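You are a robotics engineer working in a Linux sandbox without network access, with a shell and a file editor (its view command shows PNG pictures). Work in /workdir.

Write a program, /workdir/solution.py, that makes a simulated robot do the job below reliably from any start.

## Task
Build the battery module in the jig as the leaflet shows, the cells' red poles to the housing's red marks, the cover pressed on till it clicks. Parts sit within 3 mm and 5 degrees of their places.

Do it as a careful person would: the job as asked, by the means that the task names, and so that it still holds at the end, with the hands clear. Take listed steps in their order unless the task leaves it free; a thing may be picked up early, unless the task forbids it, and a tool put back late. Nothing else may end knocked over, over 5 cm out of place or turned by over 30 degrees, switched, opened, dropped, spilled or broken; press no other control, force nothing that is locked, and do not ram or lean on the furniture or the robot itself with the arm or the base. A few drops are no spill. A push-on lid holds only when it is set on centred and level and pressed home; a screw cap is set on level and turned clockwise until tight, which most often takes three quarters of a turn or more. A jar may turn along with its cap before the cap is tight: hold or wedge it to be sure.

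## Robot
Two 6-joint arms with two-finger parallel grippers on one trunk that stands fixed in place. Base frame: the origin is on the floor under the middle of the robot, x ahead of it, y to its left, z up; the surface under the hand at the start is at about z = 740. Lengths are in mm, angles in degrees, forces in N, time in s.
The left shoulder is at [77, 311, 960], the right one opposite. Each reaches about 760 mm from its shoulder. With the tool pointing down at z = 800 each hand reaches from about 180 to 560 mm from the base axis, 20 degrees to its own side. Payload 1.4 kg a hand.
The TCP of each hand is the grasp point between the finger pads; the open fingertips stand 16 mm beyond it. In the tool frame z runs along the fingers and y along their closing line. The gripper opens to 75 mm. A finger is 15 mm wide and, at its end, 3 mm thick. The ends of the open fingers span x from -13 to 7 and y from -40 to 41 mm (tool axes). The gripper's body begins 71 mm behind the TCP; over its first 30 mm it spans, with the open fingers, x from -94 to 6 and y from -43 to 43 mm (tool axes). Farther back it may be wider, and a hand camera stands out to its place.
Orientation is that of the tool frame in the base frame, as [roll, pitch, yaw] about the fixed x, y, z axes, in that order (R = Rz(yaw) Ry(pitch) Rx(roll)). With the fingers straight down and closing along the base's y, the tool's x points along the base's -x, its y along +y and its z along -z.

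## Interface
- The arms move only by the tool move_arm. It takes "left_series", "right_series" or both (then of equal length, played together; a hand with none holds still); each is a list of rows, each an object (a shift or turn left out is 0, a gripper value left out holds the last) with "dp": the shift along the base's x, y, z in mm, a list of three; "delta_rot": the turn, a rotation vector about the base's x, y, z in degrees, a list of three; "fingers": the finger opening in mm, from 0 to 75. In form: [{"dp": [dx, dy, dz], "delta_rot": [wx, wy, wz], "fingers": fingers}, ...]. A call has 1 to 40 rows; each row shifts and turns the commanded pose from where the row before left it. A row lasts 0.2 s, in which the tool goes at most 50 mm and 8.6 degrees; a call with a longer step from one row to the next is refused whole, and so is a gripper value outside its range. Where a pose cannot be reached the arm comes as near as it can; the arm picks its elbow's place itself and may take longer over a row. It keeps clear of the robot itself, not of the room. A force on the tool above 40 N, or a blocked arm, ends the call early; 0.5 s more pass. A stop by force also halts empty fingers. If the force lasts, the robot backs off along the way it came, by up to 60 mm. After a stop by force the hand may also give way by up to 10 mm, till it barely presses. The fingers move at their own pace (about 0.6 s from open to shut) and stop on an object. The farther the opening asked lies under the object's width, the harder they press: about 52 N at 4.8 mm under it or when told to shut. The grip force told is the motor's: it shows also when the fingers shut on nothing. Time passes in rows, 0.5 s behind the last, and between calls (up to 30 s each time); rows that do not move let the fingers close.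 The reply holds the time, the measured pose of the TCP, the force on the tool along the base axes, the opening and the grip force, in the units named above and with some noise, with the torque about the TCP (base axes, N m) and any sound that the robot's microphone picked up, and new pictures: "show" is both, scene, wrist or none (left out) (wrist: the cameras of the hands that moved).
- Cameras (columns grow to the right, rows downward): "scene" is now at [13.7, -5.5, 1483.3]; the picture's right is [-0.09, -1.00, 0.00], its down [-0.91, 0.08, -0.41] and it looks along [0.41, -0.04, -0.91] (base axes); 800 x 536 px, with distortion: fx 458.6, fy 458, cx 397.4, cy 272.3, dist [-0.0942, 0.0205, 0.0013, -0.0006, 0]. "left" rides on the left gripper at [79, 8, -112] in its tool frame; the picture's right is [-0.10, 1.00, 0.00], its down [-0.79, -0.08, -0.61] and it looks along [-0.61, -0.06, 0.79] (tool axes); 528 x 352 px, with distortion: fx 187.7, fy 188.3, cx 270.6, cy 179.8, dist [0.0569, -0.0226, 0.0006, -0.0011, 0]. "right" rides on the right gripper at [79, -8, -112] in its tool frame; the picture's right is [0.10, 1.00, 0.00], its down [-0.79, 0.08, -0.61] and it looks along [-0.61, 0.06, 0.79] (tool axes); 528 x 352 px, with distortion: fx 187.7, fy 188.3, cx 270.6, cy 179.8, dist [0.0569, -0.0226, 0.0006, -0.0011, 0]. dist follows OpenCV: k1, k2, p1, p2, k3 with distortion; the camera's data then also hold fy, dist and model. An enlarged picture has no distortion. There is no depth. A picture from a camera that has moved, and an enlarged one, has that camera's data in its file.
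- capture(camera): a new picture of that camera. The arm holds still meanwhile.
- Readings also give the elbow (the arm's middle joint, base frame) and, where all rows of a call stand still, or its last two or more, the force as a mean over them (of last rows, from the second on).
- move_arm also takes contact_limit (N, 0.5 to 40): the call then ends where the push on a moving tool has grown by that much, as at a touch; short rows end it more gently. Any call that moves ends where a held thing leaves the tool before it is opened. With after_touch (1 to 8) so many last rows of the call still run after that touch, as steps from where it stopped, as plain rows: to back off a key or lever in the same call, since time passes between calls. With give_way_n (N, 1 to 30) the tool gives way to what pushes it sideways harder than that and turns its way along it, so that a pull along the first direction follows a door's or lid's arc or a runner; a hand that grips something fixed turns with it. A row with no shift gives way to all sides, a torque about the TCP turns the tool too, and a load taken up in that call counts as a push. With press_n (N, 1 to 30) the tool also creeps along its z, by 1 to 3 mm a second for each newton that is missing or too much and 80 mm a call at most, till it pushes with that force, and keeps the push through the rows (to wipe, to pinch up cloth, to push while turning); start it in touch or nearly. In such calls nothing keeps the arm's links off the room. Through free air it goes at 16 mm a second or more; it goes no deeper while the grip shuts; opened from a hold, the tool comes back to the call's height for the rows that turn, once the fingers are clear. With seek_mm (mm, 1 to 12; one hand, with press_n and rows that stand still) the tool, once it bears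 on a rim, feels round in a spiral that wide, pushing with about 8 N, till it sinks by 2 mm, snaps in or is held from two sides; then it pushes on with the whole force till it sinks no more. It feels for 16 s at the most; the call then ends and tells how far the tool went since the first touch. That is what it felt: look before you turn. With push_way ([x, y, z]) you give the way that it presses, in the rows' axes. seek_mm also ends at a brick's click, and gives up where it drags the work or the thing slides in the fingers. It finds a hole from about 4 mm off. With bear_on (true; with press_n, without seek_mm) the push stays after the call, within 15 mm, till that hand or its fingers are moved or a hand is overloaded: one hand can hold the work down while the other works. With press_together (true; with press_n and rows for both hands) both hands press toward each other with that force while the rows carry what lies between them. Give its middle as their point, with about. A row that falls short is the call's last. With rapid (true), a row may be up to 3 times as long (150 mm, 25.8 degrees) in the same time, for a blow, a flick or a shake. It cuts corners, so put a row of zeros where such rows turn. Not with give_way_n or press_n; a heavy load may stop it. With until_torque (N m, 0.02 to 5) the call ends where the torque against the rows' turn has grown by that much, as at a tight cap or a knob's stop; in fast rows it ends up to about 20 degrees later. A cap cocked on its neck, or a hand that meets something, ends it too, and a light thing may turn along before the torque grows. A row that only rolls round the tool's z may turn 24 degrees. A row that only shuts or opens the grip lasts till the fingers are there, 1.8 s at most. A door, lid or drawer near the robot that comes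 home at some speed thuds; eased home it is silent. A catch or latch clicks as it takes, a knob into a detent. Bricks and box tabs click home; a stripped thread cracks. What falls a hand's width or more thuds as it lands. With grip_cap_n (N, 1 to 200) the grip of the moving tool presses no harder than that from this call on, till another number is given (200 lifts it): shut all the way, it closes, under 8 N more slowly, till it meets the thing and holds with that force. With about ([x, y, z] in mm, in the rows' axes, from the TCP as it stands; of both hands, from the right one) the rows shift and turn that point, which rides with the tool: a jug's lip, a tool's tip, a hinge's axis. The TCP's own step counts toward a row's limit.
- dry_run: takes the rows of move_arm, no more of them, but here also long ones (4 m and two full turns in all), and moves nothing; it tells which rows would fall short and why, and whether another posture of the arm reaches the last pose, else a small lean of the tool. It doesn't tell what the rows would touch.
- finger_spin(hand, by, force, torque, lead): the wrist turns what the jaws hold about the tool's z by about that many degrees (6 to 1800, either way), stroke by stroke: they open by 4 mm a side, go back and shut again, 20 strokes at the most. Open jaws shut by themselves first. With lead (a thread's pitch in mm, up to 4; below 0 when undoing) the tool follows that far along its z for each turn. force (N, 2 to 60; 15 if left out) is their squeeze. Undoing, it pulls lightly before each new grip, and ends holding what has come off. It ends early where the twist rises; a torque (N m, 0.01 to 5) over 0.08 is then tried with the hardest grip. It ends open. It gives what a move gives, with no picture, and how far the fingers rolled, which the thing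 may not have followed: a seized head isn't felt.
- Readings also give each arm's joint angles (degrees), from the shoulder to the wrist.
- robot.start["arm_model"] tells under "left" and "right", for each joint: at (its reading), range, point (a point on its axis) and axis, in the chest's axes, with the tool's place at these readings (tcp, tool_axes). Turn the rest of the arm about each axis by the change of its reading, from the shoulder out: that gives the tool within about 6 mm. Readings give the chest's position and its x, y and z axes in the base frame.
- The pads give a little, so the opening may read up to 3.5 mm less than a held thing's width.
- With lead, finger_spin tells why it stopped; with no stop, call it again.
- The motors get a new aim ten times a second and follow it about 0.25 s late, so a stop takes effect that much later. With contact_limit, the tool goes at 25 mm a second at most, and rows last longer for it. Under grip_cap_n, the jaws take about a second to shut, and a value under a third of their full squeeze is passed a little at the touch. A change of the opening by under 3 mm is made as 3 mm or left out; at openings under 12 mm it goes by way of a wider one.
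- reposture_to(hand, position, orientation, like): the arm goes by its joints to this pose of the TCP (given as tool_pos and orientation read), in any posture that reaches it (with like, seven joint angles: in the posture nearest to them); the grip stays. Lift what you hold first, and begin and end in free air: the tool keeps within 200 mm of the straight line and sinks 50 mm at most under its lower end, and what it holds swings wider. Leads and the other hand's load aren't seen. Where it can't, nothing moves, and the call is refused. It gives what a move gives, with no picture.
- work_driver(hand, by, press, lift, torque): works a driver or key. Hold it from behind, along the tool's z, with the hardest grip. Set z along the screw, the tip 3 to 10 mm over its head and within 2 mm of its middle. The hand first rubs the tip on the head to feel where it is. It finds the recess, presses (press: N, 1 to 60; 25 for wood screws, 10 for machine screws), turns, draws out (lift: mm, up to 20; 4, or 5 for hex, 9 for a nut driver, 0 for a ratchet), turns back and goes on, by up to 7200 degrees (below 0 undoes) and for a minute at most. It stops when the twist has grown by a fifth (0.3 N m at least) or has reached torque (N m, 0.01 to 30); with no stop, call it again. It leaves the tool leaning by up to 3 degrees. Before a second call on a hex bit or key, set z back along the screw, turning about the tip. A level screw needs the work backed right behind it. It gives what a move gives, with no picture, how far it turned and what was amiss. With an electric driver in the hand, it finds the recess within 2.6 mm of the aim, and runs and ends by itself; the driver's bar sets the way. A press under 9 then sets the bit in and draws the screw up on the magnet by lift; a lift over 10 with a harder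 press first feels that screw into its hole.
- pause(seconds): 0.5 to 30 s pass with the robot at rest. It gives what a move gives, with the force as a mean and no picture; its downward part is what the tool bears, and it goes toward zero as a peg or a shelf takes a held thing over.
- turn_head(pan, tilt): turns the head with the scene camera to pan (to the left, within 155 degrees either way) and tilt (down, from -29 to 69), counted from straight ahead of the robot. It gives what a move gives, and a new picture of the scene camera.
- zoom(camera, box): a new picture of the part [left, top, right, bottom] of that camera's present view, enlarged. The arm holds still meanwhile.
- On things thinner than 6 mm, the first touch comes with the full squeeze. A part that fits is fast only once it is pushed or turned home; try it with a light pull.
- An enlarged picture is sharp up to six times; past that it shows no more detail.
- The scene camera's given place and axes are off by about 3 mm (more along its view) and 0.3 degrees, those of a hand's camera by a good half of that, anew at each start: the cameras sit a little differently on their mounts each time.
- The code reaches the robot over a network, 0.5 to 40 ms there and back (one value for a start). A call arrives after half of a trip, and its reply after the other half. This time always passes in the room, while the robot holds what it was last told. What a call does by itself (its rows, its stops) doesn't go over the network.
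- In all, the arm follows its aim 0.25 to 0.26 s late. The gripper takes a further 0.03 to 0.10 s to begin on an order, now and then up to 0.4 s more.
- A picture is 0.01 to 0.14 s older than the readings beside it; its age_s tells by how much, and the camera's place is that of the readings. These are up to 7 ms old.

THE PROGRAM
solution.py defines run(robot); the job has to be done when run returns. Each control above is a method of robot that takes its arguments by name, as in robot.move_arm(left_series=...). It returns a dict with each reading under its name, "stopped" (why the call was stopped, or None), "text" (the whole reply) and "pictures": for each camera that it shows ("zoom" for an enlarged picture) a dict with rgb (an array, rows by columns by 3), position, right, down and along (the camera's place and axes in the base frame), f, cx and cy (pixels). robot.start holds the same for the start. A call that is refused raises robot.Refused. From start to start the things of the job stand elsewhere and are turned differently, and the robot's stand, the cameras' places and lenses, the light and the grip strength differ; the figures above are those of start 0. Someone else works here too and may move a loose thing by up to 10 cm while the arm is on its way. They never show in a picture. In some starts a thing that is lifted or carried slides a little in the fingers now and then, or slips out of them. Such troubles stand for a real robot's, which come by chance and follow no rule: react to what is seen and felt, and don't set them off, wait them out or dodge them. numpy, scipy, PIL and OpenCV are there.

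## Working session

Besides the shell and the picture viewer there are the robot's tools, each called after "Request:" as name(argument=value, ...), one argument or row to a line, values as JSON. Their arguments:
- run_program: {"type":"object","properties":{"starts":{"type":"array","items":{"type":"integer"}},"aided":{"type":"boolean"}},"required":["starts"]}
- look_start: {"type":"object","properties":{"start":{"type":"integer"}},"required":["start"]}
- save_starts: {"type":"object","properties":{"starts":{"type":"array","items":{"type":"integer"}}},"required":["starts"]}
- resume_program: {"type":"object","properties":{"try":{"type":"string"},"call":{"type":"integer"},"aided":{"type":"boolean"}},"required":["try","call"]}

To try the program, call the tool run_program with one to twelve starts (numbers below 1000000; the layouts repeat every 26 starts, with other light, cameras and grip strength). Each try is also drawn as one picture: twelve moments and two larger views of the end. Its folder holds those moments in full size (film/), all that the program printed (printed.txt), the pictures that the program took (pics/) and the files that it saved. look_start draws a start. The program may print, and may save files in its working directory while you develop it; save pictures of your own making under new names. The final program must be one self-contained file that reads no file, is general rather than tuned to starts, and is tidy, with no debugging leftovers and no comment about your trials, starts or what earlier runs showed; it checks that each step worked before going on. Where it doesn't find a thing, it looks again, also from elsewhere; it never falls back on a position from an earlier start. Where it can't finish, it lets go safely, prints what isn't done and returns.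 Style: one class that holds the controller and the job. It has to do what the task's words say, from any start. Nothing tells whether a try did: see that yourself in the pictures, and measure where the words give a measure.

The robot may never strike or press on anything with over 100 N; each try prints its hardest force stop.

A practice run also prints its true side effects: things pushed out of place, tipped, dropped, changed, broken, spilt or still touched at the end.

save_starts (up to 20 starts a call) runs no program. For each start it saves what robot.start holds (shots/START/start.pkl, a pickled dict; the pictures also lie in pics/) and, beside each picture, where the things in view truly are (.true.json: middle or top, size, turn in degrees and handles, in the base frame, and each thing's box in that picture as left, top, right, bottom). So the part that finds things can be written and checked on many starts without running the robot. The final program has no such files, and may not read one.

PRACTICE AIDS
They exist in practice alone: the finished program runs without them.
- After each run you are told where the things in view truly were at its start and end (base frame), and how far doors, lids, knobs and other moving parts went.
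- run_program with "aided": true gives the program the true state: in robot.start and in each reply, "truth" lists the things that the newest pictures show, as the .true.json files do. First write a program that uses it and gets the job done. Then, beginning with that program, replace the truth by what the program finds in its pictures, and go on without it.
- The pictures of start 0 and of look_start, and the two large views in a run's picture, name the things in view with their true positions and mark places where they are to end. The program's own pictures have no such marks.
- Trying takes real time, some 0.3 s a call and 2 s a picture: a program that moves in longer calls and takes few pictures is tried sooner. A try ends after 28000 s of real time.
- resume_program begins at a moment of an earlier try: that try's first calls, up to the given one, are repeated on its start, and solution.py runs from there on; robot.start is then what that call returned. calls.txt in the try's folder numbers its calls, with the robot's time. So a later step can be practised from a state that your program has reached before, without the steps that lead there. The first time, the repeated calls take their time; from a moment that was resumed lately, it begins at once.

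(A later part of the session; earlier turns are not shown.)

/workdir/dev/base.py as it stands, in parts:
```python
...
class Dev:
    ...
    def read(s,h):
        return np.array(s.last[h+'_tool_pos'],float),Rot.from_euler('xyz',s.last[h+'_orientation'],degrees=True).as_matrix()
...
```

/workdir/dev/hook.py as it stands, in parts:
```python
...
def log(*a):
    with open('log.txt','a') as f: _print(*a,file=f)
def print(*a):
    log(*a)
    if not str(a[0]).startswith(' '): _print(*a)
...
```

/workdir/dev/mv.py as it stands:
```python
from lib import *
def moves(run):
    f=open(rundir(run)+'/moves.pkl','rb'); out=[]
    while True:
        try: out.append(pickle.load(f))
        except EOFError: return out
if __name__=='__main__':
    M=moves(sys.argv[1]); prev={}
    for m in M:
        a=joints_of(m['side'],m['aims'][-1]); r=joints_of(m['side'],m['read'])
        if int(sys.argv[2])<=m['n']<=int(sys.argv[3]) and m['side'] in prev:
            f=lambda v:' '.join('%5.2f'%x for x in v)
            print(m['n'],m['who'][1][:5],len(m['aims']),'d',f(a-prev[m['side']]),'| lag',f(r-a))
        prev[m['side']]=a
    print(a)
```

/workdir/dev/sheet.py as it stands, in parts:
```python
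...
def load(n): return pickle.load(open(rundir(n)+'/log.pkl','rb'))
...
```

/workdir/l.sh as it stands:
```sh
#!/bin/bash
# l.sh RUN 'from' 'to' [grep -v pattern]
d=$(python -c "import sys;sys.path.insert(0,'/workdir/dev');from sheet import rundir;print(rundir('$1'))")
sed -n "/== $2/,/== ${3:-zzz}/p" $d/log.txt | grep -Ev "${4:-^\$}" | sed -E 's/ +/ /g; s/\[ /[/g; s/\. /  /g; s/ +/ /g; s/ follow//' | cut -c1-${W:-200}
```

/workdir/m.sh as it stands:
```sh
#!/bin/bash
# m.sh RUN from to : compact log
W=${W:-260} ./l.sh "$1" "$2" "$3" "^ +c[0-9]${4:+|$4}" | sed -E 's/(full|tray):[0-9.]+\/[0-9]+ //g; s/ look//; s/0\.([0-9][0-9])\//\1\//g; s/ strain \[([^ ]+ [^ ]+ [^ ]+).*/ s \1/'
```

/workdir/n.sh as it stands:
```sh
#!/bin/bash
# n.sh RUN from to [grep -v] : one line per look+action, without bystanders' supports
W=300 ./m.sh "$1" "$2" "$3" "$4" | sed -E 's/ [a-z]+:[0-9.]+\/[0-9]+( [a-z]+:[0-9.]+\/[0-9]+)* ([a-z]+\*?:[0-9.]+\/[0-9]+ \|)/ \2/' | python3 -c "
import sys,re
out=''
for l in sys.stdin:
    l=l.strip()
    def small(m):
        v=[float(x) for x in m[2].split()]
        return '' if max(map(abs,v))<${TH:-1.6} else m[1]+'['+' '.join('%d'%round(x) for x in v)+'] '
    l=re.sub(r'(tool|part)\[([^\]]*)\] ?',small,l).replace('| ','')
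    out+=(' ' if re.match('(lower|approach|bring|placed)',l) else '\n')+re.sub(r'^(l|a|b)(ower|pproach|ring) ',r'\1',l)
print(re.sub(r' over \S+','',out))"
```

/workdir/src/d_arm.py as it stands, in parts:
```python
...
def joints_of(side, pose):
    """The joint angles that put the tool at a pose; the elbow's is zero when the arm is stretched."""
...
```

Request:
run_program(
  starts=[3,4,5,6,7,8,9,11],
  aided=true,
)

```text
start 3: the program ran to its end; ended at 1361 s after 1633 calls; force stops 0; side effects: none; picture: runs/029_start3/film.png
truly, at the start (base frame, mm): prismatic cell middle [398.0, 251.0, 783.0], turned -103.0 degrees; prismatic cell middle [515.0, 261.0, 783.0], turned -90.0 degrees; prismatic cell middle [470.0, 163.0, 783.0], turned -91.0 degrees; prismatic cell middle [524.0, 98.0, 783.0], turned -112.0 degrees; cell separator middle [620.0, 231.0, 777.0], turned -90.0 degrees; cell separator middle [620.0, 184.0, 777.0], turned -90.0 degrees; cell separator middle [620.0, 139.0, 777.0], turned -90.0 degrees; pole frame middle [640.0, -271.0, 746.0], turned -74.0 degrees; sense board middle [529.0, -245.0, 762.0], turned -90.0 degrees; bus bar middle [485.0, -223.0, 757.0], turned -95.0 degrees; bus bar middle [491.0, -297.0, 757.0], turned -80.0 degrees; bus bar middle [490.0, -358.0, 757.0], turned -99.0 degrees; red terminal pillar middle [529.0, -330.0, 764.0], turned -90.0 degrees; black terminal pillar middle [529.0, -380.0, 764.0], turned -90.0 degrees; vented cover middle [655.0, -429.0, 777.0], turned -72.0 degrees
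truly, at the end (base frame, mm): prismatic cell middle [516.0, -37.0, 795.0], turned 90.0 degrees; prismatic cell middle [516.0, -91.0, 795.0], turned 90.0 degrees; prismatic cell middle [516.0, -10.0, 795.0], turned -90.0 degrees; pole frame middle [516.0, -51.0, 830.0], turned 90.0 degrees; sense board middle [516.0, -51.0, 834.0], turned -90.0 degrees; bus bar middle [533.0, -23.0, 836.0], turned -90.0 degrees; bus bar middle [533.0, -78.0, 836.0], turned -89.0 degrees; bus bar middle [499.0, -50.0, 836.0], turned -90.0 degrees; red terminal pillar middle [500.0, -10.0, 844.0], turned 10.0 degrees; black terminal pillar middle [500.0, -91.0, 844.0], turned 12.0 degrees; vented cover middle [515.0, -50.0, 829.0], turned -90.0 degrees
The module is built and its cover has clicked.

start 4: the program ran to its end; ended at 995 s after 1304 calls; force stops 0; side effects: none; picture: runs/029_start4/film.png
truly, at the start (base frame, mm): prismatic cell middle [383.0, 286.0, 783.0], turned -89.0 degrees; prismatic cell middle [483.0, 205.0, 783.0], turned -85.0 degrees; prismatic cell middle [374.0, 133.0, 783.0], turned -104.0 degrees; prismatic cell middle [504.0, 135.0, 783.0], turned -95.0 degrees; cell separator middle [620.0, 231.0, 777.0], turned -90.0 degrees; cell separator middle [620.0, 184.0, 777.0], turned -90.0 degrees; cell separator middle [620.0, 139.0, 777.0], turned -90.0 degrees; pole frame middle [665.0, -217.0, 746.0], turned -57.0 degrees; sense board middle [529.0, -245.0, 762.0], turned -90.0 degrees; bus bar middle [496.0, -221.0, 757.0], turned -84.0 degrees; bus bar middle [490.0, -296.0, 757.0], turned -93.0 degrees; bus bar middle [494.0, -359.0, 757.0], turned -101.0 degrees; red terminal pillar middle [529.0, -330.0, 764.0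], turned -90.0 degrees; black terminal pillar middle [529.0, -380.0, 764.0], turned -90.0 degrees; vented cover middle [667.0, -377.0, 777.0], turned -78.0 degrees
truly, at the end (base frame, mm): prismatic cell middle [515.0, -64.0, 795.0], turned -90.0 degrees; prismatic cell middle [515.0, -37.0, 795.0], turned 90.0 degrees; prismatic cell middle [514.0, -10.0, 795.0], turned -90.0 degrees; prismatic cell middle [515.0, -91.0, 795.0], turned 90.0 degrees; cell separator middle [515.0, -79.0, 793.0], turned -90.0 degrees; cell separator middle [514.0, -51.0, 793.0], turned -90.0 degrees; cell separator middle [514.0, -24.0, 793.0], turned -90.0 degrees; pole frame middle [665.0, -217.0, 746.0], turned -57.0 degrees; sense board middle [513.0, -247.0, 755.0], turned -88.0 degrees; bus bar middle [496.0, -221.0, 757.0], turned -84.0 degrees; bus bar middle [490.0, -296.0, 757.0], turned -93.0 degrees; bus bar middle [494.0, -359.0, 757.0], turned -101.0 degrees; red terminal pillar middle [529.0, -330.0, 764.0], turned -90.0 degrees; black terminal pillar middle [529.0, -380.0, 764.0], turned -90.0 degrees; vented cover middle [667.0, -377.0, 777.0], turned -78.0 degrees; leaflet middle [849.0, -116.0, 873.0], turned -90.0 degrees
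frame: the right arm stopped in row 39 (right hand): the arm was blocked (hand on something outside); the commanded pose is now the measured one
MISSING bar red pillar
frame: row 1 steps farther than a row can; nothing moved
MISSING bar red pillar black pillar
frame: row 1 steps farther than a row can; nothing moved
MISSING bar red pillar black pillar board
frame: row 1 steps farther than a row can; nothing moved
frame: row 1 steps farther than a row can; nothing moved
frame: row 1 steps farther than a row can; nothing moved
Not done: frame, board, bar 1, bar 3, bar 2, red pillar, black pillar, cover
withdrawing: row 1 steps farther than a row can; nothing moved
withdrawing: row 1 steps farther than a row can; nothing moved
withdrawing: row 1 steps farther than a row can; nothing moved

start 5: the program ran to its end; ended at 1315 s after 1595 calls; force stops 0; side effects: none; picture: runs/029_start5/film.png
truly, at the start (base frame, mm): prismatic cell middle [412.0, 165.0, 783.0], turned -80.0 degrees; prismatic cell middle [456.0, 215.0, 783.0], turned -107.0 degrees; prismatic cell middle [515.0, 156.0, 783.0], turned -59.0 degrees; prismatic cell middle [413.0, 44.0, 783.0], turned -49.0 degrees; cell separator middle [620.0, 231.0, 777.0], turned -90.0 degrees; cell separator middle [620.0, 184.0, 777.0], turned -90.0 degrees; cell separator middle [620.0, 139.0, 777.0], turned -90.0 degrees; pole frame middle [617.0, -220.0, 746.0], turned -99.0 degrees; sense board middle [529.0, -245.0, 762.0], turned -90.0 degrees; bus bar middle [489.0, -222.0, 757.0], turned -92.0 degrees; bus bar middle [487.0, -281.0, 757.0], turned -92.0 degrees; bus bar middle [492.0, -364.0, 757.0], turned -89.0 degrees; red terminal pillar middle [529.0, -330.0, 764.0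], turned -90.0 degrees; black terminal pillar middle [529.0, -380.0, 764.0], turned -90.0 degrees; vented cover middle [647.0, -380.0, 777.0], turned -100.0 degrees
truly, at the end (base frame, mm): prismatic cell middle [516.0, -10.0, 795.0], turned -90.0 degrees; prismatic cell middle [516.0, -37.0, 795.0], turned 90.0 degrees; prismatic cell middle [516.0, -91.0, 795.0], turned 90.0 degrees; prismatic cell middle [516.0, -63.0, 795.0], turned -90.0 degrees; pole frame middle [516.0, -50.0, 830.0], turned -90.0 degrees; sense board middle [516.0, -50.0, 834.0], turned -90.0 degrees; bus bar middle [533.0, -23.0, 836.0], turned -89.0 degrees; bus bar middle [534.0, -77.0, 836.0], turned -90.0 degrees; bus bar middle [500.0, -50.0, 836.0], turned -90.0 degrees; red terminal pillar middle [500.0, -10.0, 844.0], turned 4.0 degrees; black terminal pillar middle [499.0, -91.0, 844.0], turned 11.0 degrees; vented cover middle [515.0, -50.0, 829.0], turned -90.0 degrees
cell 1: the cell slipped out of the fingers
The module is built and its cover has clicked.

start 6: the program ran to its end; ended at 1175 s after 1427 calls; force stops 0; side effects: none; picture: runs/029_start6/film.png
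truly, at the start (base frame, mm): prismatic cell middle [509.0, 327.0, 783.0], turned -64.0 degrees; prismatic cell middle [429.0, 252.0, 783.0], turned -129.0 degrees; prismatic cell middle [403.0, 97.0, 783.0], turned -66.0 degrees; prismatic cell middle [496.0, 102.0, 783.0], turned -101.0 degrees; cell separator middle [620.0, 231.0, 777.0], turned -90.0 degrees; cell separator middle [620.0, 184.0, 777.0], turned -90.0 degrees; cell separator middle [620.0, 139.0, 777.0], turned -90.0 degrees; pole frame middle [626.0, -255.0, 746.0], turned -100.0 degrees; sense board middle [512.0, -257.0, 755.0], turned -87.0 degrees; bus bar middle [476.0, -217.0, 757.0], turned -91.0 degrees; bus bar middle [480.0, -300.0, 757.0], turned -96.0 degrees; bus bar middle [486.0, -369.0, 757.0], turned -89.0 degrees; red terminal pillar middle [529.0, -330.0, 764.0], turned -90.0 degrees; black terminal pillar middle [529.0, -380.0, 764.0], turned -90.0 degrees; vented cover middle [733.0, -333.0, 777.0], turned -100.0 degrees
truly, at the end (base frame, mm): prismatic cell middle [516.0, -64.0, 795.0], turned -90.0 degrees; prismatic cell middle [516.0, -37.0, 795.0], turned 90.0 degrees; prismatic cell middle [516.0, -10.0, 795.0], turned -90.0 degrees; prismatic cell middle [516.0, -91.0, 795.0], turned 90.0 degrees; pole frame middle [516.0, -51.0, 830.0], turned -90.0 degrees; sense board middle [516.0, -51.0, 834.0], turned -90.0 degrees; bus bar middle [533.0, -24.0, 836.0], turned -89.0 degrees; bus bar middle [533.0, -77.0, 836.0], turned -89.0 degrees; bus bar middle [500.0, -50.0, 836.0], turned -90.0 degrees; red terminal pillar middle [499.0, -10.0, 844.0], turned 6.0 degrees; black terminal pillar middle [499.0, -91.0, 844.0], turned 11.0 degrees; vented cover middle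 [515.0, -50.0, 829.0], turned -90.0 degrees
The module is built and its cover has clicked.

start 7: the program ran to its end; ended at 1424 s after 1593 calls; force stops 0; side effects: none; picture: runs/029_start7/film.png
truly, at the start (base frame, mm): prismatic cell middle [396.0, 190.0, 783.0], turned -94.0 degrees; prismatic cell middle [483.0, 215.0, 783.0], turned -84.0 degrees; prismatic cell middle [381.0, 41.0, 783.0], turned -74.0 degrees; prismatic cell middle [504.0, 117.0, 783.0], turned -83.0 degrees; cell separator middle [620.0, 231.0, 777.0], turned -90.0 degrees; cell separator middle [620.0, 184.0, 777.0], turned -90.0 degrees; cell separator middle [620.0, 139.0, 777.0], turned -90.0 degrees; pole frame middle [637.0, -232.0, 746.0], turned -118.0 degrees; sense board middle [529.0, -245.0, 762.0], turned -90.0 degrees; bus bar middle [497.0, -221.0, 757.0], turned -87.0 degrees; bus bar middle [477.0, -304.0, 757.0], turned -89.0 degrees; bus bar middle [491.0, -367.0, 757.0], turned -89.0 degrees; red terminal pillar middle [529.0, -330.0, 764.0], turned -90.0 degrees; black terminal pillar middle [529.0, -380.0, 764.0], turned -90.0 degrees; vented cover middle [643.0, -373.0, 777.0], turned -99.0 degrees
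truly, at the end (base frame, mm): prismatic cell middle [516.0, -36.0, 795.0], turned 90.0 degrees; prismatic cell middle [516.0, -63.0, 795.0], turned -90.0 degrees; prismatic cell middle [515.0, -9.0, 795.0], turned -89.0 degrees; prismatic cell middle [516.0, -90.0, 795.0], turned 90.0 degrees; pole frame middle [516.0, -50.0, 830.0], turned -90.0 degrees; sense board middle [515.0, -50.0, 834.0], turned -90.0 degrees; bus bar middle [533.0, -22.0, 836.0], turned -89.0 degrees; bus bar middle [533.0, -77.0, 836.0], turned -89.0 degrees; bus bar middle [499.0, -50.0, 836.0], turned -89.0 degrees; red terminal pillar middle [499.0, -10.0, 844.0], turned 11.0 degrees; black terminal pillar middle [499.0, -90.0, 844.0], turned 6.0 degrees; vented cover middle [515.0, -50.0, 829.0], turned -90.0 degrees
The module is built and its cover has clicked.

start 8: the program ran to its end; ended at 1328 s after 1560 calls; force stops 0; side effects: none; picture: runs/029_start8/film.png
truly, at the start (base frame, mm): prismatic cell middle [389.0, 209.0, 783.0], turned -94.0 degrees; prismatic cell middle [393.0, 149.0, 783.0], turned -75.0 degrees; prismatic cell middle [489.0, 158.0, 783.0], turned -77.0 degrees; prismatic cell middle [384.0, 47.0, 783.0], turned -110.0 degrees; cell separator middle [620.0, 231.0, 777.0], turned -90.0 degrees; cell separator middle [620.0, 184.0, 777.0], turned -90.0 degrees; cell separator middle [620.0, 139.0, 777.0], turned -90.0 degrees; pole frame middle [625.0, -203.0, 746.0], turned -81.0 degrees; sense board middle [529.0, -245.0, 762.0], turned -90.0 degrees; bus bar middle [487.0, -238.0, 757.0], turned -81.0 degrees; bus bar middle [479.0, -295.0, 757.0], turned -90.0 degrees; bus bar middle [487.0, -356.0, 757.0], turned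 -88.0 degrees; red terminal pillar middle [529.0, -330.0, 764.0], turned -90.0 degrees; black terminal pillar middle [529.0, -380.0, 764.0], turned -90.0 degrees; vented cover middle [701.0, -391.0, 777.0], turned -107.0 degrees; four-cell housing middle [515.0, -50.0, 799.0], turned -90.0 degrees
truly, at the end (base frame, mm): prismatic cell middle [516.0, -63.0, 795.0], turned -90.0 degrees; prismatic cell middle [516.0, -90.0, 795.0], turned 90.0 degrees; prismatic cell middle [516.0, -37.0, 795.0], turned 90.0 degrees; prismatic cell middle [516.0, -9.0, 795.0], turned -90.0 degrees; cell separator middle [515.0, -77.0, 793.0], turned -90.0 degrees; cell separator middle [515.0, -49.0, 793.0], turned -90.0 degrees; cell separator middle [514.0, -23.0, 793.0], turned -90.0 degrees; pole frame middle [516.0, -50.0, 830.0], turned -90.0 degrees; sense board middle [516.0, -51.0, 834.0], turned -90.0 degrees; bus bar middle [533.0, -23.0, 836.0], turned -90.0 degrees; bus bar middle [534.0, -77.0, 836.0], turned -90.0 degrees; bus bar middle [499.0, -50.0, 836.0], turned -89.0 degrees; red terminal pillar middle [499.0, -9.0, 844.0], turned 5.0 degrees; black terminal pillar middle [499.0, -90.0, 844.0], turned 10.0 degrees; vented cover middle [515.0, -50.0, 829.0], turned -90.0 degrees
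frame: the frame isn't seen to sit in its place
The module is built and its cover has clicked.

start 9: the program ran to its end; ended at 1053 s after 1266 calls; force stops 0; side effects: none; picture: runs/029_start9/film.png
truly, at the start (base frame, mm): prismatic cell middle [475.0, 308.0, 783.0], turned -49.0 degrees; prismatic cell middle [520.0, 244.0, 783.0], turned -70.0 degrees; prismatic cell middle [446.0, 193.0, 783.0], turned -85.0 degrees; prismatic cell middle [425.0, 99.0, 783.0], turned -112.0 degrees; cell separator middle [620.0, 231.0, 777.0], turned -90.0 degrees; cell separator middle [620.0, 184.0, 777.0], turned -90.0 degrees; cell separator middle [620.0, 139.0, 777.0], turned -90.0 degrees; pole frame middle [623.0, -193.0, 746.0], turned -53.0 degrees; sense board middle [529.0, -245.0, 762.0], turned -90.0 degrees; bus bar middle [484.0, -219.0, 757.0], turned -87.0 degrees; bus bar middle [487.0, -306.0, 757.0], turned -78.0 degrees; bus bar middle [479.0, -367.0, 757.0], turned -90.0 degrees; red terminal pillar middle [529.0, -330.0, 764.0], turned -90.0 degrees; black terminal pillar middle [529.0, -380.0, 764.0], turned -90.0 degrees; vented cover middle [630.0, -391.0, 777.0], turned -89.0 degrees
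truly, at the end (base frame, mm): prismatic cell middle [515.0, -64.0, 795.0], turned -90.0 degrees; prismatic cell middle [515.0, -37.0, 795.0], turned 90.0 degrees; prismatic cell middle [515.0, -91.0, 795.0], turned 90.0 degrees; prismatic cell middle [515.0, -10.0, 795.0], turned -90.0 degrees; cell separator middle [514.0, -77.0, 793.0], turned -90.0 degrees; cell separator middle [515.0, -50.0, 793.0], turned -90.0 degrees; cell separator middle [514.0, -23.0, 793.0], turned -90.0 degrees; pole frame middle [515.0, -51.0, 830.0], turned -90.0 degrees; sense board middle [575.0, -263.0, 747.0], turned -86.0 degrees; bus bar middle [500.0, -218.0, 755.0], turned -85.0 degrees; bus bar middle [487.0, -306.0, 757.0], turned -78.0 degrees; bus bar middle [479.0, -367.0, 757.0], turned -90.0 degrees; red terminal pillar middle [529.0, -330.0, 764.0], turned -90.0 degrees; black terminal pillar middle [529.0, -380.0, 764.0], turned -90.0 degrees; vented cover middle [630.0, -391.0, 777.0], turned -89.0 degrees
frame: the right hand met something
frame: the right arm stopped in row 3 (right hand): the arm was blocked (hand on something outside); the commanded pose is now the measured one
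MISSING cover bar red pillar black pillar
board: no board is in sight and within reach
board: no board is in sight and within reach
board: no board is in sight and within reach
board: no board is in sight and within reach
board: no board is in sight and within reach
board: no board is in sight and within reach
Not done: board, bar 1, bar 3, bar 2, red pillar, black pillar, cover

start 11: the program ran to its end; ended at 1419 s after 1726 calls; force stops 0; side effects: none; picture: runs/029_start11/film.png
truly, at the start (base frame, mm): prismatic cell middle [403.0, 246.0, 783.0], turned -121.0 degrees; prismatic cell middle [511.0, 243.0, 783.0], turned -77.0 degrees; prismatic cell middle [502.0, 155.0, 783.0], turned -108.0 degrees; prismatic cell middle [474.0, 96.0, 783.0], turned -110.0 degrees; cell separator middle [620.0, 231.0, 777.0], turned -90.0 degrees; cell separator middle [620.0, 184.0, 777.0], turned -90.0 degrees; cell separator middle [620.0, 139.0, 777.0], turned -90.0 degrees; pole frame middle [607.0, -234.0, 746.0], turned -89.0 degrees; sense board middle [529.0, -245.0, 762.0], turned -90.0 degrees; bus bar middle [487.0, -234.0, 757.0], turned -87.0 degrees; bus bar middle [486.0, -296.0, 757.0], turned -89.0 degrees; bus bar middle [489.0, -361.0, 757.0], turned -79.0 degrees; red terminal pillar middle [529.0, -330.0, 764.0], turned -90.0 degrees; black terminal pillar middle [529.0, -380.0, 764.0], turned -90.0 degrees; vented cover middle [623.0, -418.0, 777.0], turned -102.0 degrees
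truly, at the end (base frame, mm): prismatic cell middle [516.0, -37.0, 795.0], turned 90.0 degrees; prismatic cell middle [516.0, -9.0, 795.0], turned -90.0 degrees; pole frame middle [516.0, -51.0, 830.0], turned -90.0 degrees; sense board middle [515.0, -51.0, 834.0], turned -90.0 degrees; bus bar middle [534.0, -23.0, 836.0], turned -90.0 degrees; bus bar middle [534.0, -78.0, 836.0], turned -90.0 degrees; bus bar middle [499.0, -49.0, 836.0], turned -88.0 degrees; red terminal pillar middle [499.0, -9.0, 844.0], turned 10.0 degrees; black terminal pillar middle [499.0, -91.0, 844.0], turned 14.0 degrees; vented cover middle [515.0, -50.0, 829.0], turned -90.0 degrees
frame: the frame isn't seen to sit in its place
The module is built and its cover has clicked.
```

```bash
cd /workdir; for r in 29_4 29_9; do ./l.sh $r frame board '^ +(has|examine)' | sed -E 's/ [a-z]+:[0-9.]+\/[0-9]+( [a-z]+:[0-9.]+\/[0-9]+)* ([a-z]+\*?:[0-9.]+\/[0-9]+ \|)/ \2/' | head -22 | cut -c1-210; echo; done
```

```text
== frame call 944 t 1241
 #310 choose [658.8 -211.3 739.7 0.1 0 33.5] right merit -4.8 q [6.9 85.5 0 101.3 13.4 -117.4] 0.9s
 c945 travel l 31 [253.1 475.4 921.8] F [-2.5 -4.3 -2.4] w 74.6 0.0 
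 c946 travel r 39 [635.9 -233.6 837.4] F [2.4 -0.7 -4.7] w 17.3 0.1 stopped in row 39 (right hand): the arm was blocked (hand on something outside); the commanded pose is now the measured one stops so
frame: the right arm stopped in row 39 (right hand): the arm was blocked (hand on something outside); the commanded pose is now the measured one
 c947 draw_back r 1 [636.3 -233.5 833.7] F [1.7 -0.3 -6 ] w 17.3 0.0 stops so far: 1
 c948 set_fingers draw_back r 2 [636.3 -233.4 833.7] F [2 0.1 -5.5] w 23.5 0.2 stops so far: 1
 c949 draw_back r 6 [636.3 -233.4 833.7] F [1.8 0.4 -5 ] w 23.5 0.0 right hand out of reach, approached as far as the arm can: row 1 (row 1: joint 4 at its end (1 is at the shoulder); short by 4.0 mm 
 c950 glide r 3 [636.2 -233 839.9] F [1.5 0.5 -0.8] w 60.2 0.0 right hand out of reach, approached as far as the arm can: row 1 (row 1: joint 4 at its end (1 is at the shoulder); short by 8.0 mm and 1
 c951 travel r 32 [635.7 -232.3 846.6] F [-0.8 0.2 3.2] w 74.6 0.1 right hand out of reach, approached as far as the arm can: row 1 (row 1: joint 4 at its end (1 is at the shoulder); short by 20.0 mm 
 c981 travel l 19 [508.1 219.8 916.9] F [-8.8 2.3 -1.9] w 74.6 0.0 stops so far: 1
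 #311 d20 full:0.96/141 | tool[-2.1 -3 -0.9 -0.4 -0.7 0.2] 
 c1020 travel l 19 [249 475.3 918.1] F [1.2 1.5 0.5] w 74.6 0.1 stops so far: 1
 c1021 travel r 34 [635.9 -232.3 846.5] F [-1 -0.3 3.5] w 74.6 0.0 right hand out of reach, approached as far as the arm can: row 1 (row 1: joint 4 at its end (1 is at the shoulder); short by 21.0 mm 
 #312 d20 | tool[2.9 6.9 -8.6 3.7 -0.1 0.2] 
 c1029 travel r 32 [635.9 -232.2 846.5] F [-2.1 -1.1 3 ] w 74.6 0.0 right hand out of reach, approached as far as the arm can: row 1 (row 1: joint 4 at its end (1 is at the shoulder); short by 20.0 mm
 #313 stock 74 pictures
MISSING bar red pillar
 #314 choose [657.7 -210.5 739.7 -0 0 -146.6] right merit -3.8 q [9.9 85.7 0 88.2 -13.7 65.7] 1.2s
 c1030 travel r 40 [637.2 -232 838.6] F [-0.4 -0.1 2.3] w 17.3 0.1 right hand out of reach, approached as far as the arm can: row 1 (row 1: joint 4 at its end (1 is at the shoulder); short by 22.0 mm 
frame: row 1 steps farther than a row can; nothing moved
 c1032 draw_back r 1 [637.2 -232 838.4] F [-0.4 -0.6 2.2] w 17.3 0.1 stops so far: 1

== frame call 997 t 1422
 #324 choose [621 -194.4 739.8 0 0 37.1] right merit -4.7 q [9 85.3 0 101.9 13.2 -119 ] 1.4s
 c998 travel l 31 [245.1 482.7 919.9] F [-3.5 -3.1 -2.1] w 74.8 0.1 
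 c999 travel r 38 [591.7 -208.9 827.3] F [-9.7 -4.2 18 ] w 16.8 0.1 
 c1000 check_free r 5 [593 -209.2 828.9] F [3.1 -0.6 1.2] w 16.8 0.0 right hand out of reach, approached as far as the arm can: row 3 (row 3: joint 4, 6 at its end (1 is at the shoulder); short by 5.0
frame: the right hand met something
 c1001 draw_back r 1 [593.2 -209.5 829.1] F [-0.2 0 0.8] w 16.8 0.0 
 c1002 set_fingers draw_back r 2 [593 -209.2 828.9] F [3.4 -0.3 -0.9] w 22.8 0.0 
 c1003 draw_back r 6 [591.3 -210.9 832.4] F [1.8 0.2 -4.3] w 22.8 0.0 
 c1004 glide r 5 [599.6 -208.4 847.5] F [0.3 -0.4 -4.5] w 60.0 0.0 
 c1005 travel r 40 [464.1 -285.7 904 ] F [7.2 0.8 0.3] w 74.8 0.1 
 c1006 travel r 25 [245.3 -474.1 905.5] F [0.1 1 -0.5] w 74.8 0.0 
 #325 stock 26 pictures
 #326 choose [619.9 -192.9 739.6 0 0 37.3] right merit -4.7 q [9.2 85.3 0 101.9 13.2 -118.9] 1.2s
 c1033 travel r 40 [588.5 -207.2 848.7] F [-2.7 0.2 3.6] w 16.8 0.0 
 c1034 travel r 3 [592.4 -201.5 832.7] F [2.6 0.5 -4 ] w 16.8 0.0 stopped in row 3 (right hand): the arm was blocked (hand on something outside); the commanded pose is now the measured one stops so fa
frame: the right arm stopped in row 3 (right hand): the arm was blocked (hand on something outside); the commanded pose is now the measured one
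 c1035 draw_back r 1 [592 -201.7 829.7] F [1.6 -0.4 -5.9] w 16.8 0.1 stops so far: 1
 c1036 set_fingers draw_back r 2 [592 -201.7 829.7] F [1.3 0.6 -4.8] w 22.8 0.1 stops so far: 1
 c1037 draw_back r 6 [592 -201.6 829.8] F [1.4 -0.3 -4.5] w 22.8 0.1 right hand out of reach, approached as far as the arm can: row 1 (row 1: joint 4, 6 at its end (1 is at the shoulder); short by 3.0
 c1038 glide r 3 [592.3 -198.7 840.8] F [-0.4 0.5 2.2] w 59.2 0.1 right hand out of reach, approached as far as the arm can: row 1 (row 1: joint 4, 6 at its end (1 is at the shoulder); short by 7.0 mm
 c1039 travel r 32 [591.9 -196 848.5] F [-2.4 2 5.7] w 74.4 0.1 right hand out of reach, approached as far as the arm can: row 1 (row 1: joint 4, 6 at its end (1 is at the shoulder); short by 20.0 mm 
```

```bash
cd /workdir; grep -E "c9(46|51) " runs/029_start4/log.txt | cut -c60-600; cd dev; python - <<'E'
from mv import *
for run,ns in (('29_4',(946,951,1030)),('29_9',(999,))):
  for m in moves(run):
    if m['n'] in ns:
        print(m['n'],m['q'],joints_of('right',m['read']).round(0))
        for a in m['aims'][::3][-7:] if m['n'] in(946,999) else m['aims'][:12:2]: print('   ',a[:3,3].round(0),joints_of('right',a).round(0))
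st=pickle.load(open('/workdir/shots/0/start.pkl','rb')); am=st['arm_model']['right']; print([j['range'] for j in (am['joints'] if 'joints' in am else am)])
E
```

```text
 -0.7 -4.7] w 17.3 0.1 stopped in row 39 (right hand): the arm was blocked (hand on something outside); the commanded pose is now the measured one stops so far: 1 stopped in row 39 (right hand): the arm was blocked (hand on something outside); the commanded pose is now the measured one
  0.2  3.2] w 74.6 0.1  right hand out of reach, approached as far as the arm can: row 1 (row 1: joint 4 at its end (1 is at the shoulder); short by 20.0 mm and 3.0 degrees) stops so far: 1
946 [6.3, 69.7, 0.0, 108.4, -90.5, 75.7, -115.3] [   6.   70.   95.  -77.   14. -115.]
    [ 523. -262.  911.] [ 11.  23. 131. -48.  -4. -90.]
    [ 572. -235.  909.] [  11.   41.  121.  -65.    2. -105.]
    [ 602. -235.  913.] [   8.   35.  113.  -42.    9. -111.]
    [ 615. -235.  915.] [   8.   32.  107.  -26.   11. -114.]
    [ 624. -235.  912.] [   7.   46.  108.  -58.   13. -117.]
    [ 630. -234.  889.] [   6.   61.  101.  -75.   14. -118.]
    [ 630. -233.  828.] [   6.   68.   98.  -73.   14. -118.]
951 [6.4, 69.2, 0.0, 108.5, -91.7, 75.2, -114.7] [   6.   69.   95.  -78.   15. -115.]
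    [ 636. -233.  860.] [   6.   62.   99.  -71.   15. -115.]
    [ 636. -233.  899.] [   6.   58.  100.  -73.   15. -115.]
    [ 637. -234.  938.] [   6.   53.  102.  -71.   15. -115.]
    [ 637. -234.  977.] [   6.   50.  101.  -73.   15. -115.]
    [ 597. -234.  977.] [   9.   37.  115.  -64.    7. -108.]
    [ 559. -236.  976.] [ 13.  24. 124. -53.  -1. -99.]
999 [9.6, 65.0, 0.0, 120.9, -92.6, 76.3, -116.2] [  10.   65.  107.  -79.   14. -116.]
    [ 497. -258.  915.] [ 12.  15. 136. -42.  -2. -89.]
    [ 541. -225.  912.] [  13.   33.  128.  -62.    3. -104.]
    [ 564. -211.  914.] [  12.   29.  121.  -42.    8. -111.]
    [ 577. -210.  916.] [  11.   27.  116.  -30.   10. -114.]
    [ 587. -210.  912.] [  10.   44.  116.  -65.   12. -117.]
    [ 591. -210.  870.] [  10.   55.  112.  -74.   14. -118.]
    [ 590. -209.  809.] [  10.   64.  108.  -73.   14. -118.]Traceback (most recent call last):
  File "<stdin>", line 7, in <module>
TypeError: string indices must be integers, not 'str'
```

```bash
cd /workdir; for r in 29_8 29_11; do ./n.sh $r frame board '^ +(has|examine)' | tail -6 | cut -c1-210; echo; done; grep -h "placed" runs/029_start*/log.txt | wc -l; for s in 3 5 6 7 8 11; do awk '/^==/{l=$2 $3} /placed/{printf "%s:%.2f ", substr(l,1,2), $NF}' runs/029_start$s/log.txt; grep real runs/029_start$s/log.txt; done
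```

```text
#321 d3 fram*:81/185 T[5 -3 -1 -1 1.] l[-0.3 0.5 -0.4 -0.2 0.6 0 ] s -1.5 -0.7 -1.9
#322 d3 fram*:86/191 T[5 -3 -1 -1 1.] l[-0.7 0.5 -0.6 -0.3 0.9 0.1] s -1.2 -0.6 0.2
#323 d3 fram*:86/186 T[5 -3 -1 0 1.] l[-0.7 0.5 -0.5 -0.3 1 0.1] s -0.5 -1.5 1.6
#324 d3 fram*:87/187 T[5 -3 -0 0 0.] l[-0.8 0.5 -0 0.1 0.6 0.1] s -0 -1.9 3.4
#325 d4 fram:86/243 T[5 -3 -1 0 0.] placed [0.7 -0.1 -0.3 0.1 0.1 0.1] 0.8582995951417004
== board call 1008 t 1284

#369 d3 fram*:83/198 T[-5 -9 -1 -1 0.] l[0.5 0.2 -7.7 -0.1 0.1 -0.1] s -1.1 -0.4 0.4
#370 d3 fram*:82/176 T[-4 -9 -1 -1 0.] l[-0.7 -0.5 -5.8 -0.3 0.4 -0 ] s -0.4 -0 2.4
#371 d3 fram*:84/154 T[-5 -8 -0 -1 0.] l[-0.2 -0.4 -3 -0.2 0.3 -0 ] s 0 -0.1 2.3
#372 d3 fram*:88/169 T[-5 -9 -0 -1 0.] l[-0 -0.1 -1.2 -0.2 0.4 -0 ] s 0.3 -0.3 2.9
#373 d4 fram:81/212 tool[0 -1 -2 0 0 0] T[-5 -9 -1 -0 0.] placed [0 0.6 -0.3 0.1 0.1 -0.2] 0.8101851851851852
== board call 1170 t 1535

110
ce:0.78 ce:0.73 ce:0.86 ce:0.85 se:0.75 se:0.55 se:0.74 fr:0.84 bo:0.95 ba:0.67 ba:0.68 ba:0.79 re:0.82 bl:0.80 co:0.92 real 2480.9079887866974
ce:0.72 ce:0.71 ce:0.87 ce:0.90 se:0.67 se:0.78 se:0.77 fr:0.81 bo:0.95 ba:0.78 ba:0.75 ba:0.73 re:0.77 bl:0.80 co:0.94 real 2407.7803587913513
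ce:0.78 ce:0.79 ce:0.86 ce:0.89 se:0.58 se:0.54 se:0.44 fr:0.85 bo:0.97 ba:0.65 ba:0.77 ba:0.78 re:0.76 bl:0.84 co:0.96 real 2087.170397043228
ce:0.60 ce:0.82 ce:0.76 ce:0.80 se:0.81 se:0.73 se:0.71 fr:0.86 bo:0.96 ba:0.69 ba:0.72 ba:0.73 re:0.72 bl:0.78 co:0.95 real 2539.5576407909393
ce:0.68 ce:0.71 ce:0.88 ce:0.90 se:0.83 se:0.48 se:0.77 fr:0.84 fr:0.83 fr:0.86 bo:0.95 ba:0.67 ba:0.64 ba:0.77 re:0.69 bl:0.87 co:0.93 real 2288.087541818619
ce:0.65 ce:0.70 ce:0.89 ce:0.91 se:0.76 se:0.86 se:0.84 fr:0.76 fr:0.85 fr:0.85 fr:0.81 bo:0.95 ba:0.72 ba:0.74 ba:0.76 re:0.79 bl:0.82 co:0.93 real 2500.661861896515
```

```bash
cd /workdir; cat > dev/st.py <<'E'
"""st.py RUN : per start and step: looks in approach / lower, retries, presses"""
import sys,glob,re
for d in sorted(glob.glob('/workdir/runs/%03d_start*'%int(sys.argv[1])),key=lambda d:int(d.split('start')[1])):
    out=[]
    for part in open(d+'/log.txt').read().split('\n== ')[1:]:
        l=part.split(' call')[0]; a=part.count('   approach'); n=part.count('   lower'); w=part.count(' wiggle '); p=part.count('   press'); r=len(re.findall(r'follow deliver',part)); u=part.count('UNSEEN')
        out.append('%s %d/%d%s%s%s%s'%(l[:2]+l[-1]*l[-1].isdigit(),a,n,'w%d'%w*(w>0),'R%d'%r*(r>0),'P%d'%p*(p>0),'U%d'%u*(u>0)))
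    print(d.split('start')[1]+':',', '.join(out))
E
python dev/st.py 29
```

```text
3: ce1 6/20, ce4 10/25, ce2 9/26, ce3 9/25, se1 4/20, se2 4/46w1R1, se3 4/63w4R1, fr 7/30, bo 5/15, ba1 4/17, ba3 4/15, ba2 4/15, re 4/17, bl 4/14, co 4/24P9U2
4: ce1 5/28, ce4 8/33, ce2 8/28, ce3 9/26U2, se1 8/20, se2 6/36, se3 4/41w1R1, fr 0/0
5: ce1 14/26, ce4 8/29, ce2 8/27, ce3 12/24, se1 5/40w1, se2 4/21, se3 4/33w1R1, fr 4/16, bo 4/15, ba1 5/12, ba3 5/15, ba2 6/17, re 4/16, bl 5/17, co 4/26P6U2
6: ce1 5/21, ce4 10/27, ce2 8/26, ce3 8/27, se1 4/40w2R1, se2 4/19, se3 4/18, fr 5/14, bo 4/15, ba1 4/13, ba3 7/17, ba2 7/15, re 4/16, bl 5/14, co 4/27P8U2
7: ce1 5/19, ce4 14/28, ce2 11/32, ce3 8/30, se1 5/61w5R2, se2 4/19, se3 4/23, fr 7/25w1R1, bo 4/16, ba1 5/19, ba3 4/16, ba2 4/16, re 4/17, bl 5/14, co 4/23P11U2
8: ce1 7/18, ce4 9/31, ce2 8/26, ce3 8/27, se1 6/19, se2 4/20, se3 4/18, fr 13/45P5, bo 4/16, ba1 5/20, ba3 4/16, ba2 4/18, re 4/17, bl 4/15, co 4/26P6U2
9: ce1 6/18, ce4 8/23, ce2 9/28, ce3 10/24, se1 5/34, se2 4/45w2R2, se3 4/51w1R1, fr 9/15, bo 0/0
11: ce1 5/19, ce4 9/27, ce2 12/31, ce3 11/25, se1 4/40w2, se2 5/25, se3 5/32, fr 11/46P18, bo 6/15, ba1 4/17, ba3 5/17, ba2 5/16, re 4/20, bl 5/14, co 4/28P8U2
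```

```bash
cd /workdir; ./n.sh 29_8 frame board '^ +(has|examine|press)' | grep -B9 -A6 -m1 placed | cut -c1-150; echo;  ./n.sh 29_11 frame board '^ +(has|examine|press)' | grep -B7 -A1 -m1 placed | cut -c1-150; grep placed runs/029_start11/log.txt | sed -n 8,10p; echo; ./n.sh 29_3 'separator 3' frame '^ +(has|examine|press)' | cut -c1-130 | sed -E 's/ d3 sepa\*//' | sed -n '6,70p' | awk 'NR<4||NR%2==0'
```

```text
#270 d3 fram*:83/234 T[6 -3 -1 0 0.] l[0.7 0.4 -13.6 0.1 0 0.2] s -0.1 -0.5 2.8
#271 d3 fram*:79/203 T[5 -3 -1 0 0.] l[-0.5 -0.2 -13.8 -0 0.3 0.2] s 0.1 -0.1 4.7
#272 d3 fram*:80/206 T[5 -3 -1 0 0.] l[-0.7 -0.3 -13.6 0 0.2 0.3] s 0.4 0.7 4.7
#273 d3 fram*:87/218 T[5 -3 -0 -0 0.] l[0.5 0.3 -11.2 0.1 0 0.4] s 0.2 0.5 3.3
#274 d3 fram*:81/205 T[5 -3 -1 -0 0.] l[0.9 0.6 -7.6 0.2 0.1 -0.4] s 0.3 -0.7 1.4
#275 d3 fram*:85/217 T[5 -3 -0 -0 0.] l[-1.1 -0.4 -8.1 0 0.6 -0.3] s 0.5 0.9 4.5
#276 d3 fram*:80/174 T[6 -3 -1 -0 0.] l[0.8 0.7 -3.7 0.2 0.3 -0.3] s 0.1 0.5 1.9
#277 d3 fram*:86/176 T[5 -3 -1 -0 0.] l[-0.5 -0.1 -3.5 0.1 0.7 -0.3] s 0.7 0.1 4
#278 d3 fram*:83/196 T[5 -3 -0 -0 0.] l[0.2 0.4 -0.1 0.2 0.7 -0.3] s 1.1 -0.1 2.3
#279 d4 fram:84/210 part[2 0 3 0 0 0] T[5 -3 -0 -0 0.] placed [2.5 0.5 3.1 0.1 0.1 0.2] 0.8364485981308412
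#280 d12 fram:85/218 tool[-1 -3 2 -1 0 0] 
#281 d5 fram:86/240 
#282 d5 fram:85/229 |
#283 d5 fram:83/208 |
#284 d4 fram:83/265 part[2 0 3 0 0 0] T[5 -3 -0 0 0.] placed [3.3 0.6 3.1 0.1 0.1 0.4] 0.8327137546468402
frame: the frame isn't seen to sit in its place

#319 d3 fram*:86/212 T[-5 -8 -1 -0 0.] l[-0.3 -0.7 -9.9 0.2 0.3 0.4] s -0.3 -0.4 3.4
#320 d3 fram*:85/204 T[-5 -8 -1 -0 0.] l[-0.4 -0.7 -8.7 0.1 0.4 0.4] s 0.5 -0.3 3.8
#321 d3 fram*:86/202 T[-4 -9 -1 -0 0.] l[2.2 0.8 -3.7 0.4 -0.2 0.3] s -1.4 -1.6 0.9
#322 d3 fram*:81/189 T[-5 -9 -1 -0 0.] l[-0.3 -0.4 -6.4 0.1 0.4 0.3] s -0.7 -1 3.6
#323 d3 fram*:81/203 T[-5 -9 -0 -0 0.] l[-0.7 -0.6 -5.2 0.2 0.6 0.3] s -0.1 -0.1 3.6
#324 d3 fram*:87/164 T[-5 -9 -1 -0 0.] l[-0.3 -0.3 -2.7 0.2 0.2 0.4] s 0.4 -0 2.6
#325 d3 fram*:82/200 T[-4 -9 -0 -0 0.] l[0.3 0.2 -0.1 0.3 0.2 0.4] s -0.1 -0.1 2.5
#326 d4 fram:76/188 part[1 0 3 0 0 0] T[-5 -8 -0 -0 0.] placed [2.1 0.9 2.9 0.1 0.1 -0.2] 0.7604166666666666
#327 d12 fram:81/188 tool[-2 5 0 1 0 0] 
   placed [ 2.1  0.9  2.9  0.1  0.1 -0.2] 0.7604166666666666
   placed [2.3 0.8 3.  0.1 0.1 0.1] 0.8529411764705882
   placed [ 2.4  0.7  3.1  0.1  0.1 -0. ] 0.8465116279069768

#253 d4 sepa:78/33  a[0.3 -0.5 -5.2 0.1 0.3 0.3] [-0.5 -0.5 0.6]
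#254 d4 sepa:78/33 | a[-0.3 -0.5 -0.2 0.2 0.1 0.2] [-0.5 -0.8 0 ]
#255 d8 sepa*:77/35 tool[-1 -1 -2 0 0 0] T[-9 -1 0 0 2.]
#256 d12 sepa*:60/26 tool[1 1 -3 0 0 0] part[-1 0 3 0 0 0] T[-7 1 -2 -0 1.] b[0.4 -3.3 10.4 -1.1 -1.2 0.3] [0 0 0.] l[0.6 -3.4 -74
#258:80/26 T[-6 0 -2 -0 0.] l[-0.5 -0.4 -65.8 -0.3 0 0.3] s 0.2 0 -0.2
#260:40/36 T[-6 1 -2 0 1.] l[1.5 -2.2 -61.1 -0.5 0.2 -0.1] s 0 0.8 -0.8
#262:68/21 T[-6 0 -1 0 1.] l[-0 -0.5 -62.5 -0.4 0.7 -0.1] s 1 -0 0.7
#264:48/25 T[-6 0 -1 0 1.] l[0.9 -1.2 -60.8 -0.3 0.6 -0.2] s 0.1 1.1 1.5
#266:71/31 T[-6 1 -1 1 1.] l[0 0 -61.1 0.9 0.8 -0.5] s -0.9 1.3 3.9
#268:64/35 T[-6 1 -1 0 1.] l[-0.3 1.6 -59 0 0.8 -0.2] s 0.5 -0.1 4.1
#270:58/22 T[-6 1 -2 -0 0.] l[-0.9 -1.3 -58.9 0.9 0.6 -0.7] s 3.5 -1.3 4.3
#272:78/19 T[-7 0 -1 -0 1.] l[2.6 -1.8 -55 -0.3 -0.5 -0.1] s 1.6 -1.7 1
#274:66/25 T[-6 -0 -1 1 1.] l[1.5 -1 -55.5 0 -0.5 -0.5] s 1.2 -1.9 1.7
#276:78/45 T[-6 1 -2 0 0.] l[-1.3 1.7 -57.5 0.3 -0.3 -0.1] s 1.9 -2.1 5.8
#278:68/24 part[0 -1 0 0 0 -2] T[-7 1 -2 0 1.] l[2.2 -0.5 -51.9 0.3 -1 -0.1] s -1.5 -0.7 0.9
#280:70/29 T[-6 1 -1 0 0.] l[0.5 0.9 -49.5 0.7 -0.6 -0 ] s -1.9 -0.8 2.5
#282:71/24 T[-6 2 -1 1 0.] l[-0.7 0.3 -47.4 0.5 -0.5 0.2] s -0.9 -1.2 4
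#284:71/20 T[-6 1 -2 1 0.] l[-0.6 -0.4 -44.7 0.3 -0.7 -0.1] s -0.8 -1.4 4.7
#286:78/19 T[-8 1 -1 1 0.] l[-0.1 0 -43.7 -0.8 -0.8 0.8] s -0.9 -1.8 4.1
#288:83/20 T[-7 2 -2 0 0.] l[1.6 -1.7 -37.9 -0.1 -0.4 0.1] s 0.9 -2.1 -0.1
#290:76/17 T[-8 1 -1 0 0.] l[0.3 -0.3 -40.8 -0.1 0 0.1] s 0.4 -1.9 4.7
#292:78/19 T[-8 1 -0 0 0.] l[0.2 0.1 -41.2 0.1 0.1 0.2] s 0.3 -1.4 5.1
#294:83/20 tool[0 0 -2 0 0 0] T[-7 2 -1 0 0.] l[1.9 -1.6 -33.7 -0.3 -0.2 0.1] s 0.6 -2 -0.7
#296:69/31 T[-8 1 -1 -0 0.] l[-0.3 1.1 -37 0.3 0.1 1 ] s 0.9 -1.8 5.3
#298:84/21 T[-10 3 -3 -0 1.] l[1.5 -0.7 -32.6 0.3 0 -0.2] s -0.6 -3.5 1.4
#300:76/25 T[-9 1 -0 -1 0.] l[-0.3 0.5 -34.2 0.4 0.4 0.5] s 0.8 -4.3 4.6
#302:81/28 T[-9 1 -1 -1 1.] l[-1.3 0.6 -42.9 0.6 0.8 0 ] s 0 0 0
#304:80/26 T[-9 1 -0 -0 1.] l[0 -0.2 -37.5 0.5 0.6 -0.2] s 0.9 1.3 1.3
#306:76/33 T[-9 1 -1 -1 1.] l[-1.4 1.4 -35.8 0.7 0.8 0.3] s 1.5 -0.2 5.1
#308:78/32 T[-8 1 1 -1 0.] l[0.3 0.2 -34.1 0.4 0.2 -0 ] s 3.1 -1.4 5
#310:86/31 T[-8 1 -0 -1 1.] l[2.6 -0.1 -31.2 1 -0.3 -0.6] s 0.1 -1.3 3.8
#312:86/25 T[-9 1 -1 -0 1.] l[1.2 -0.4 -28 0.3 -0.5 0 ] s -0.2 -2.7 2.8
#314:78/23 T[-9 1 0 -0 1.] l[0.8 -0.2 -27.1 0.9 -0.2 -0.3] s -1 -2.8 5.1
#316:83/25 T[-10 0 1 -1 1.] l[-0.9 0.4 -23.4 0.3 -0.2 0.6] s -0.2 -4.2 4.8
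```

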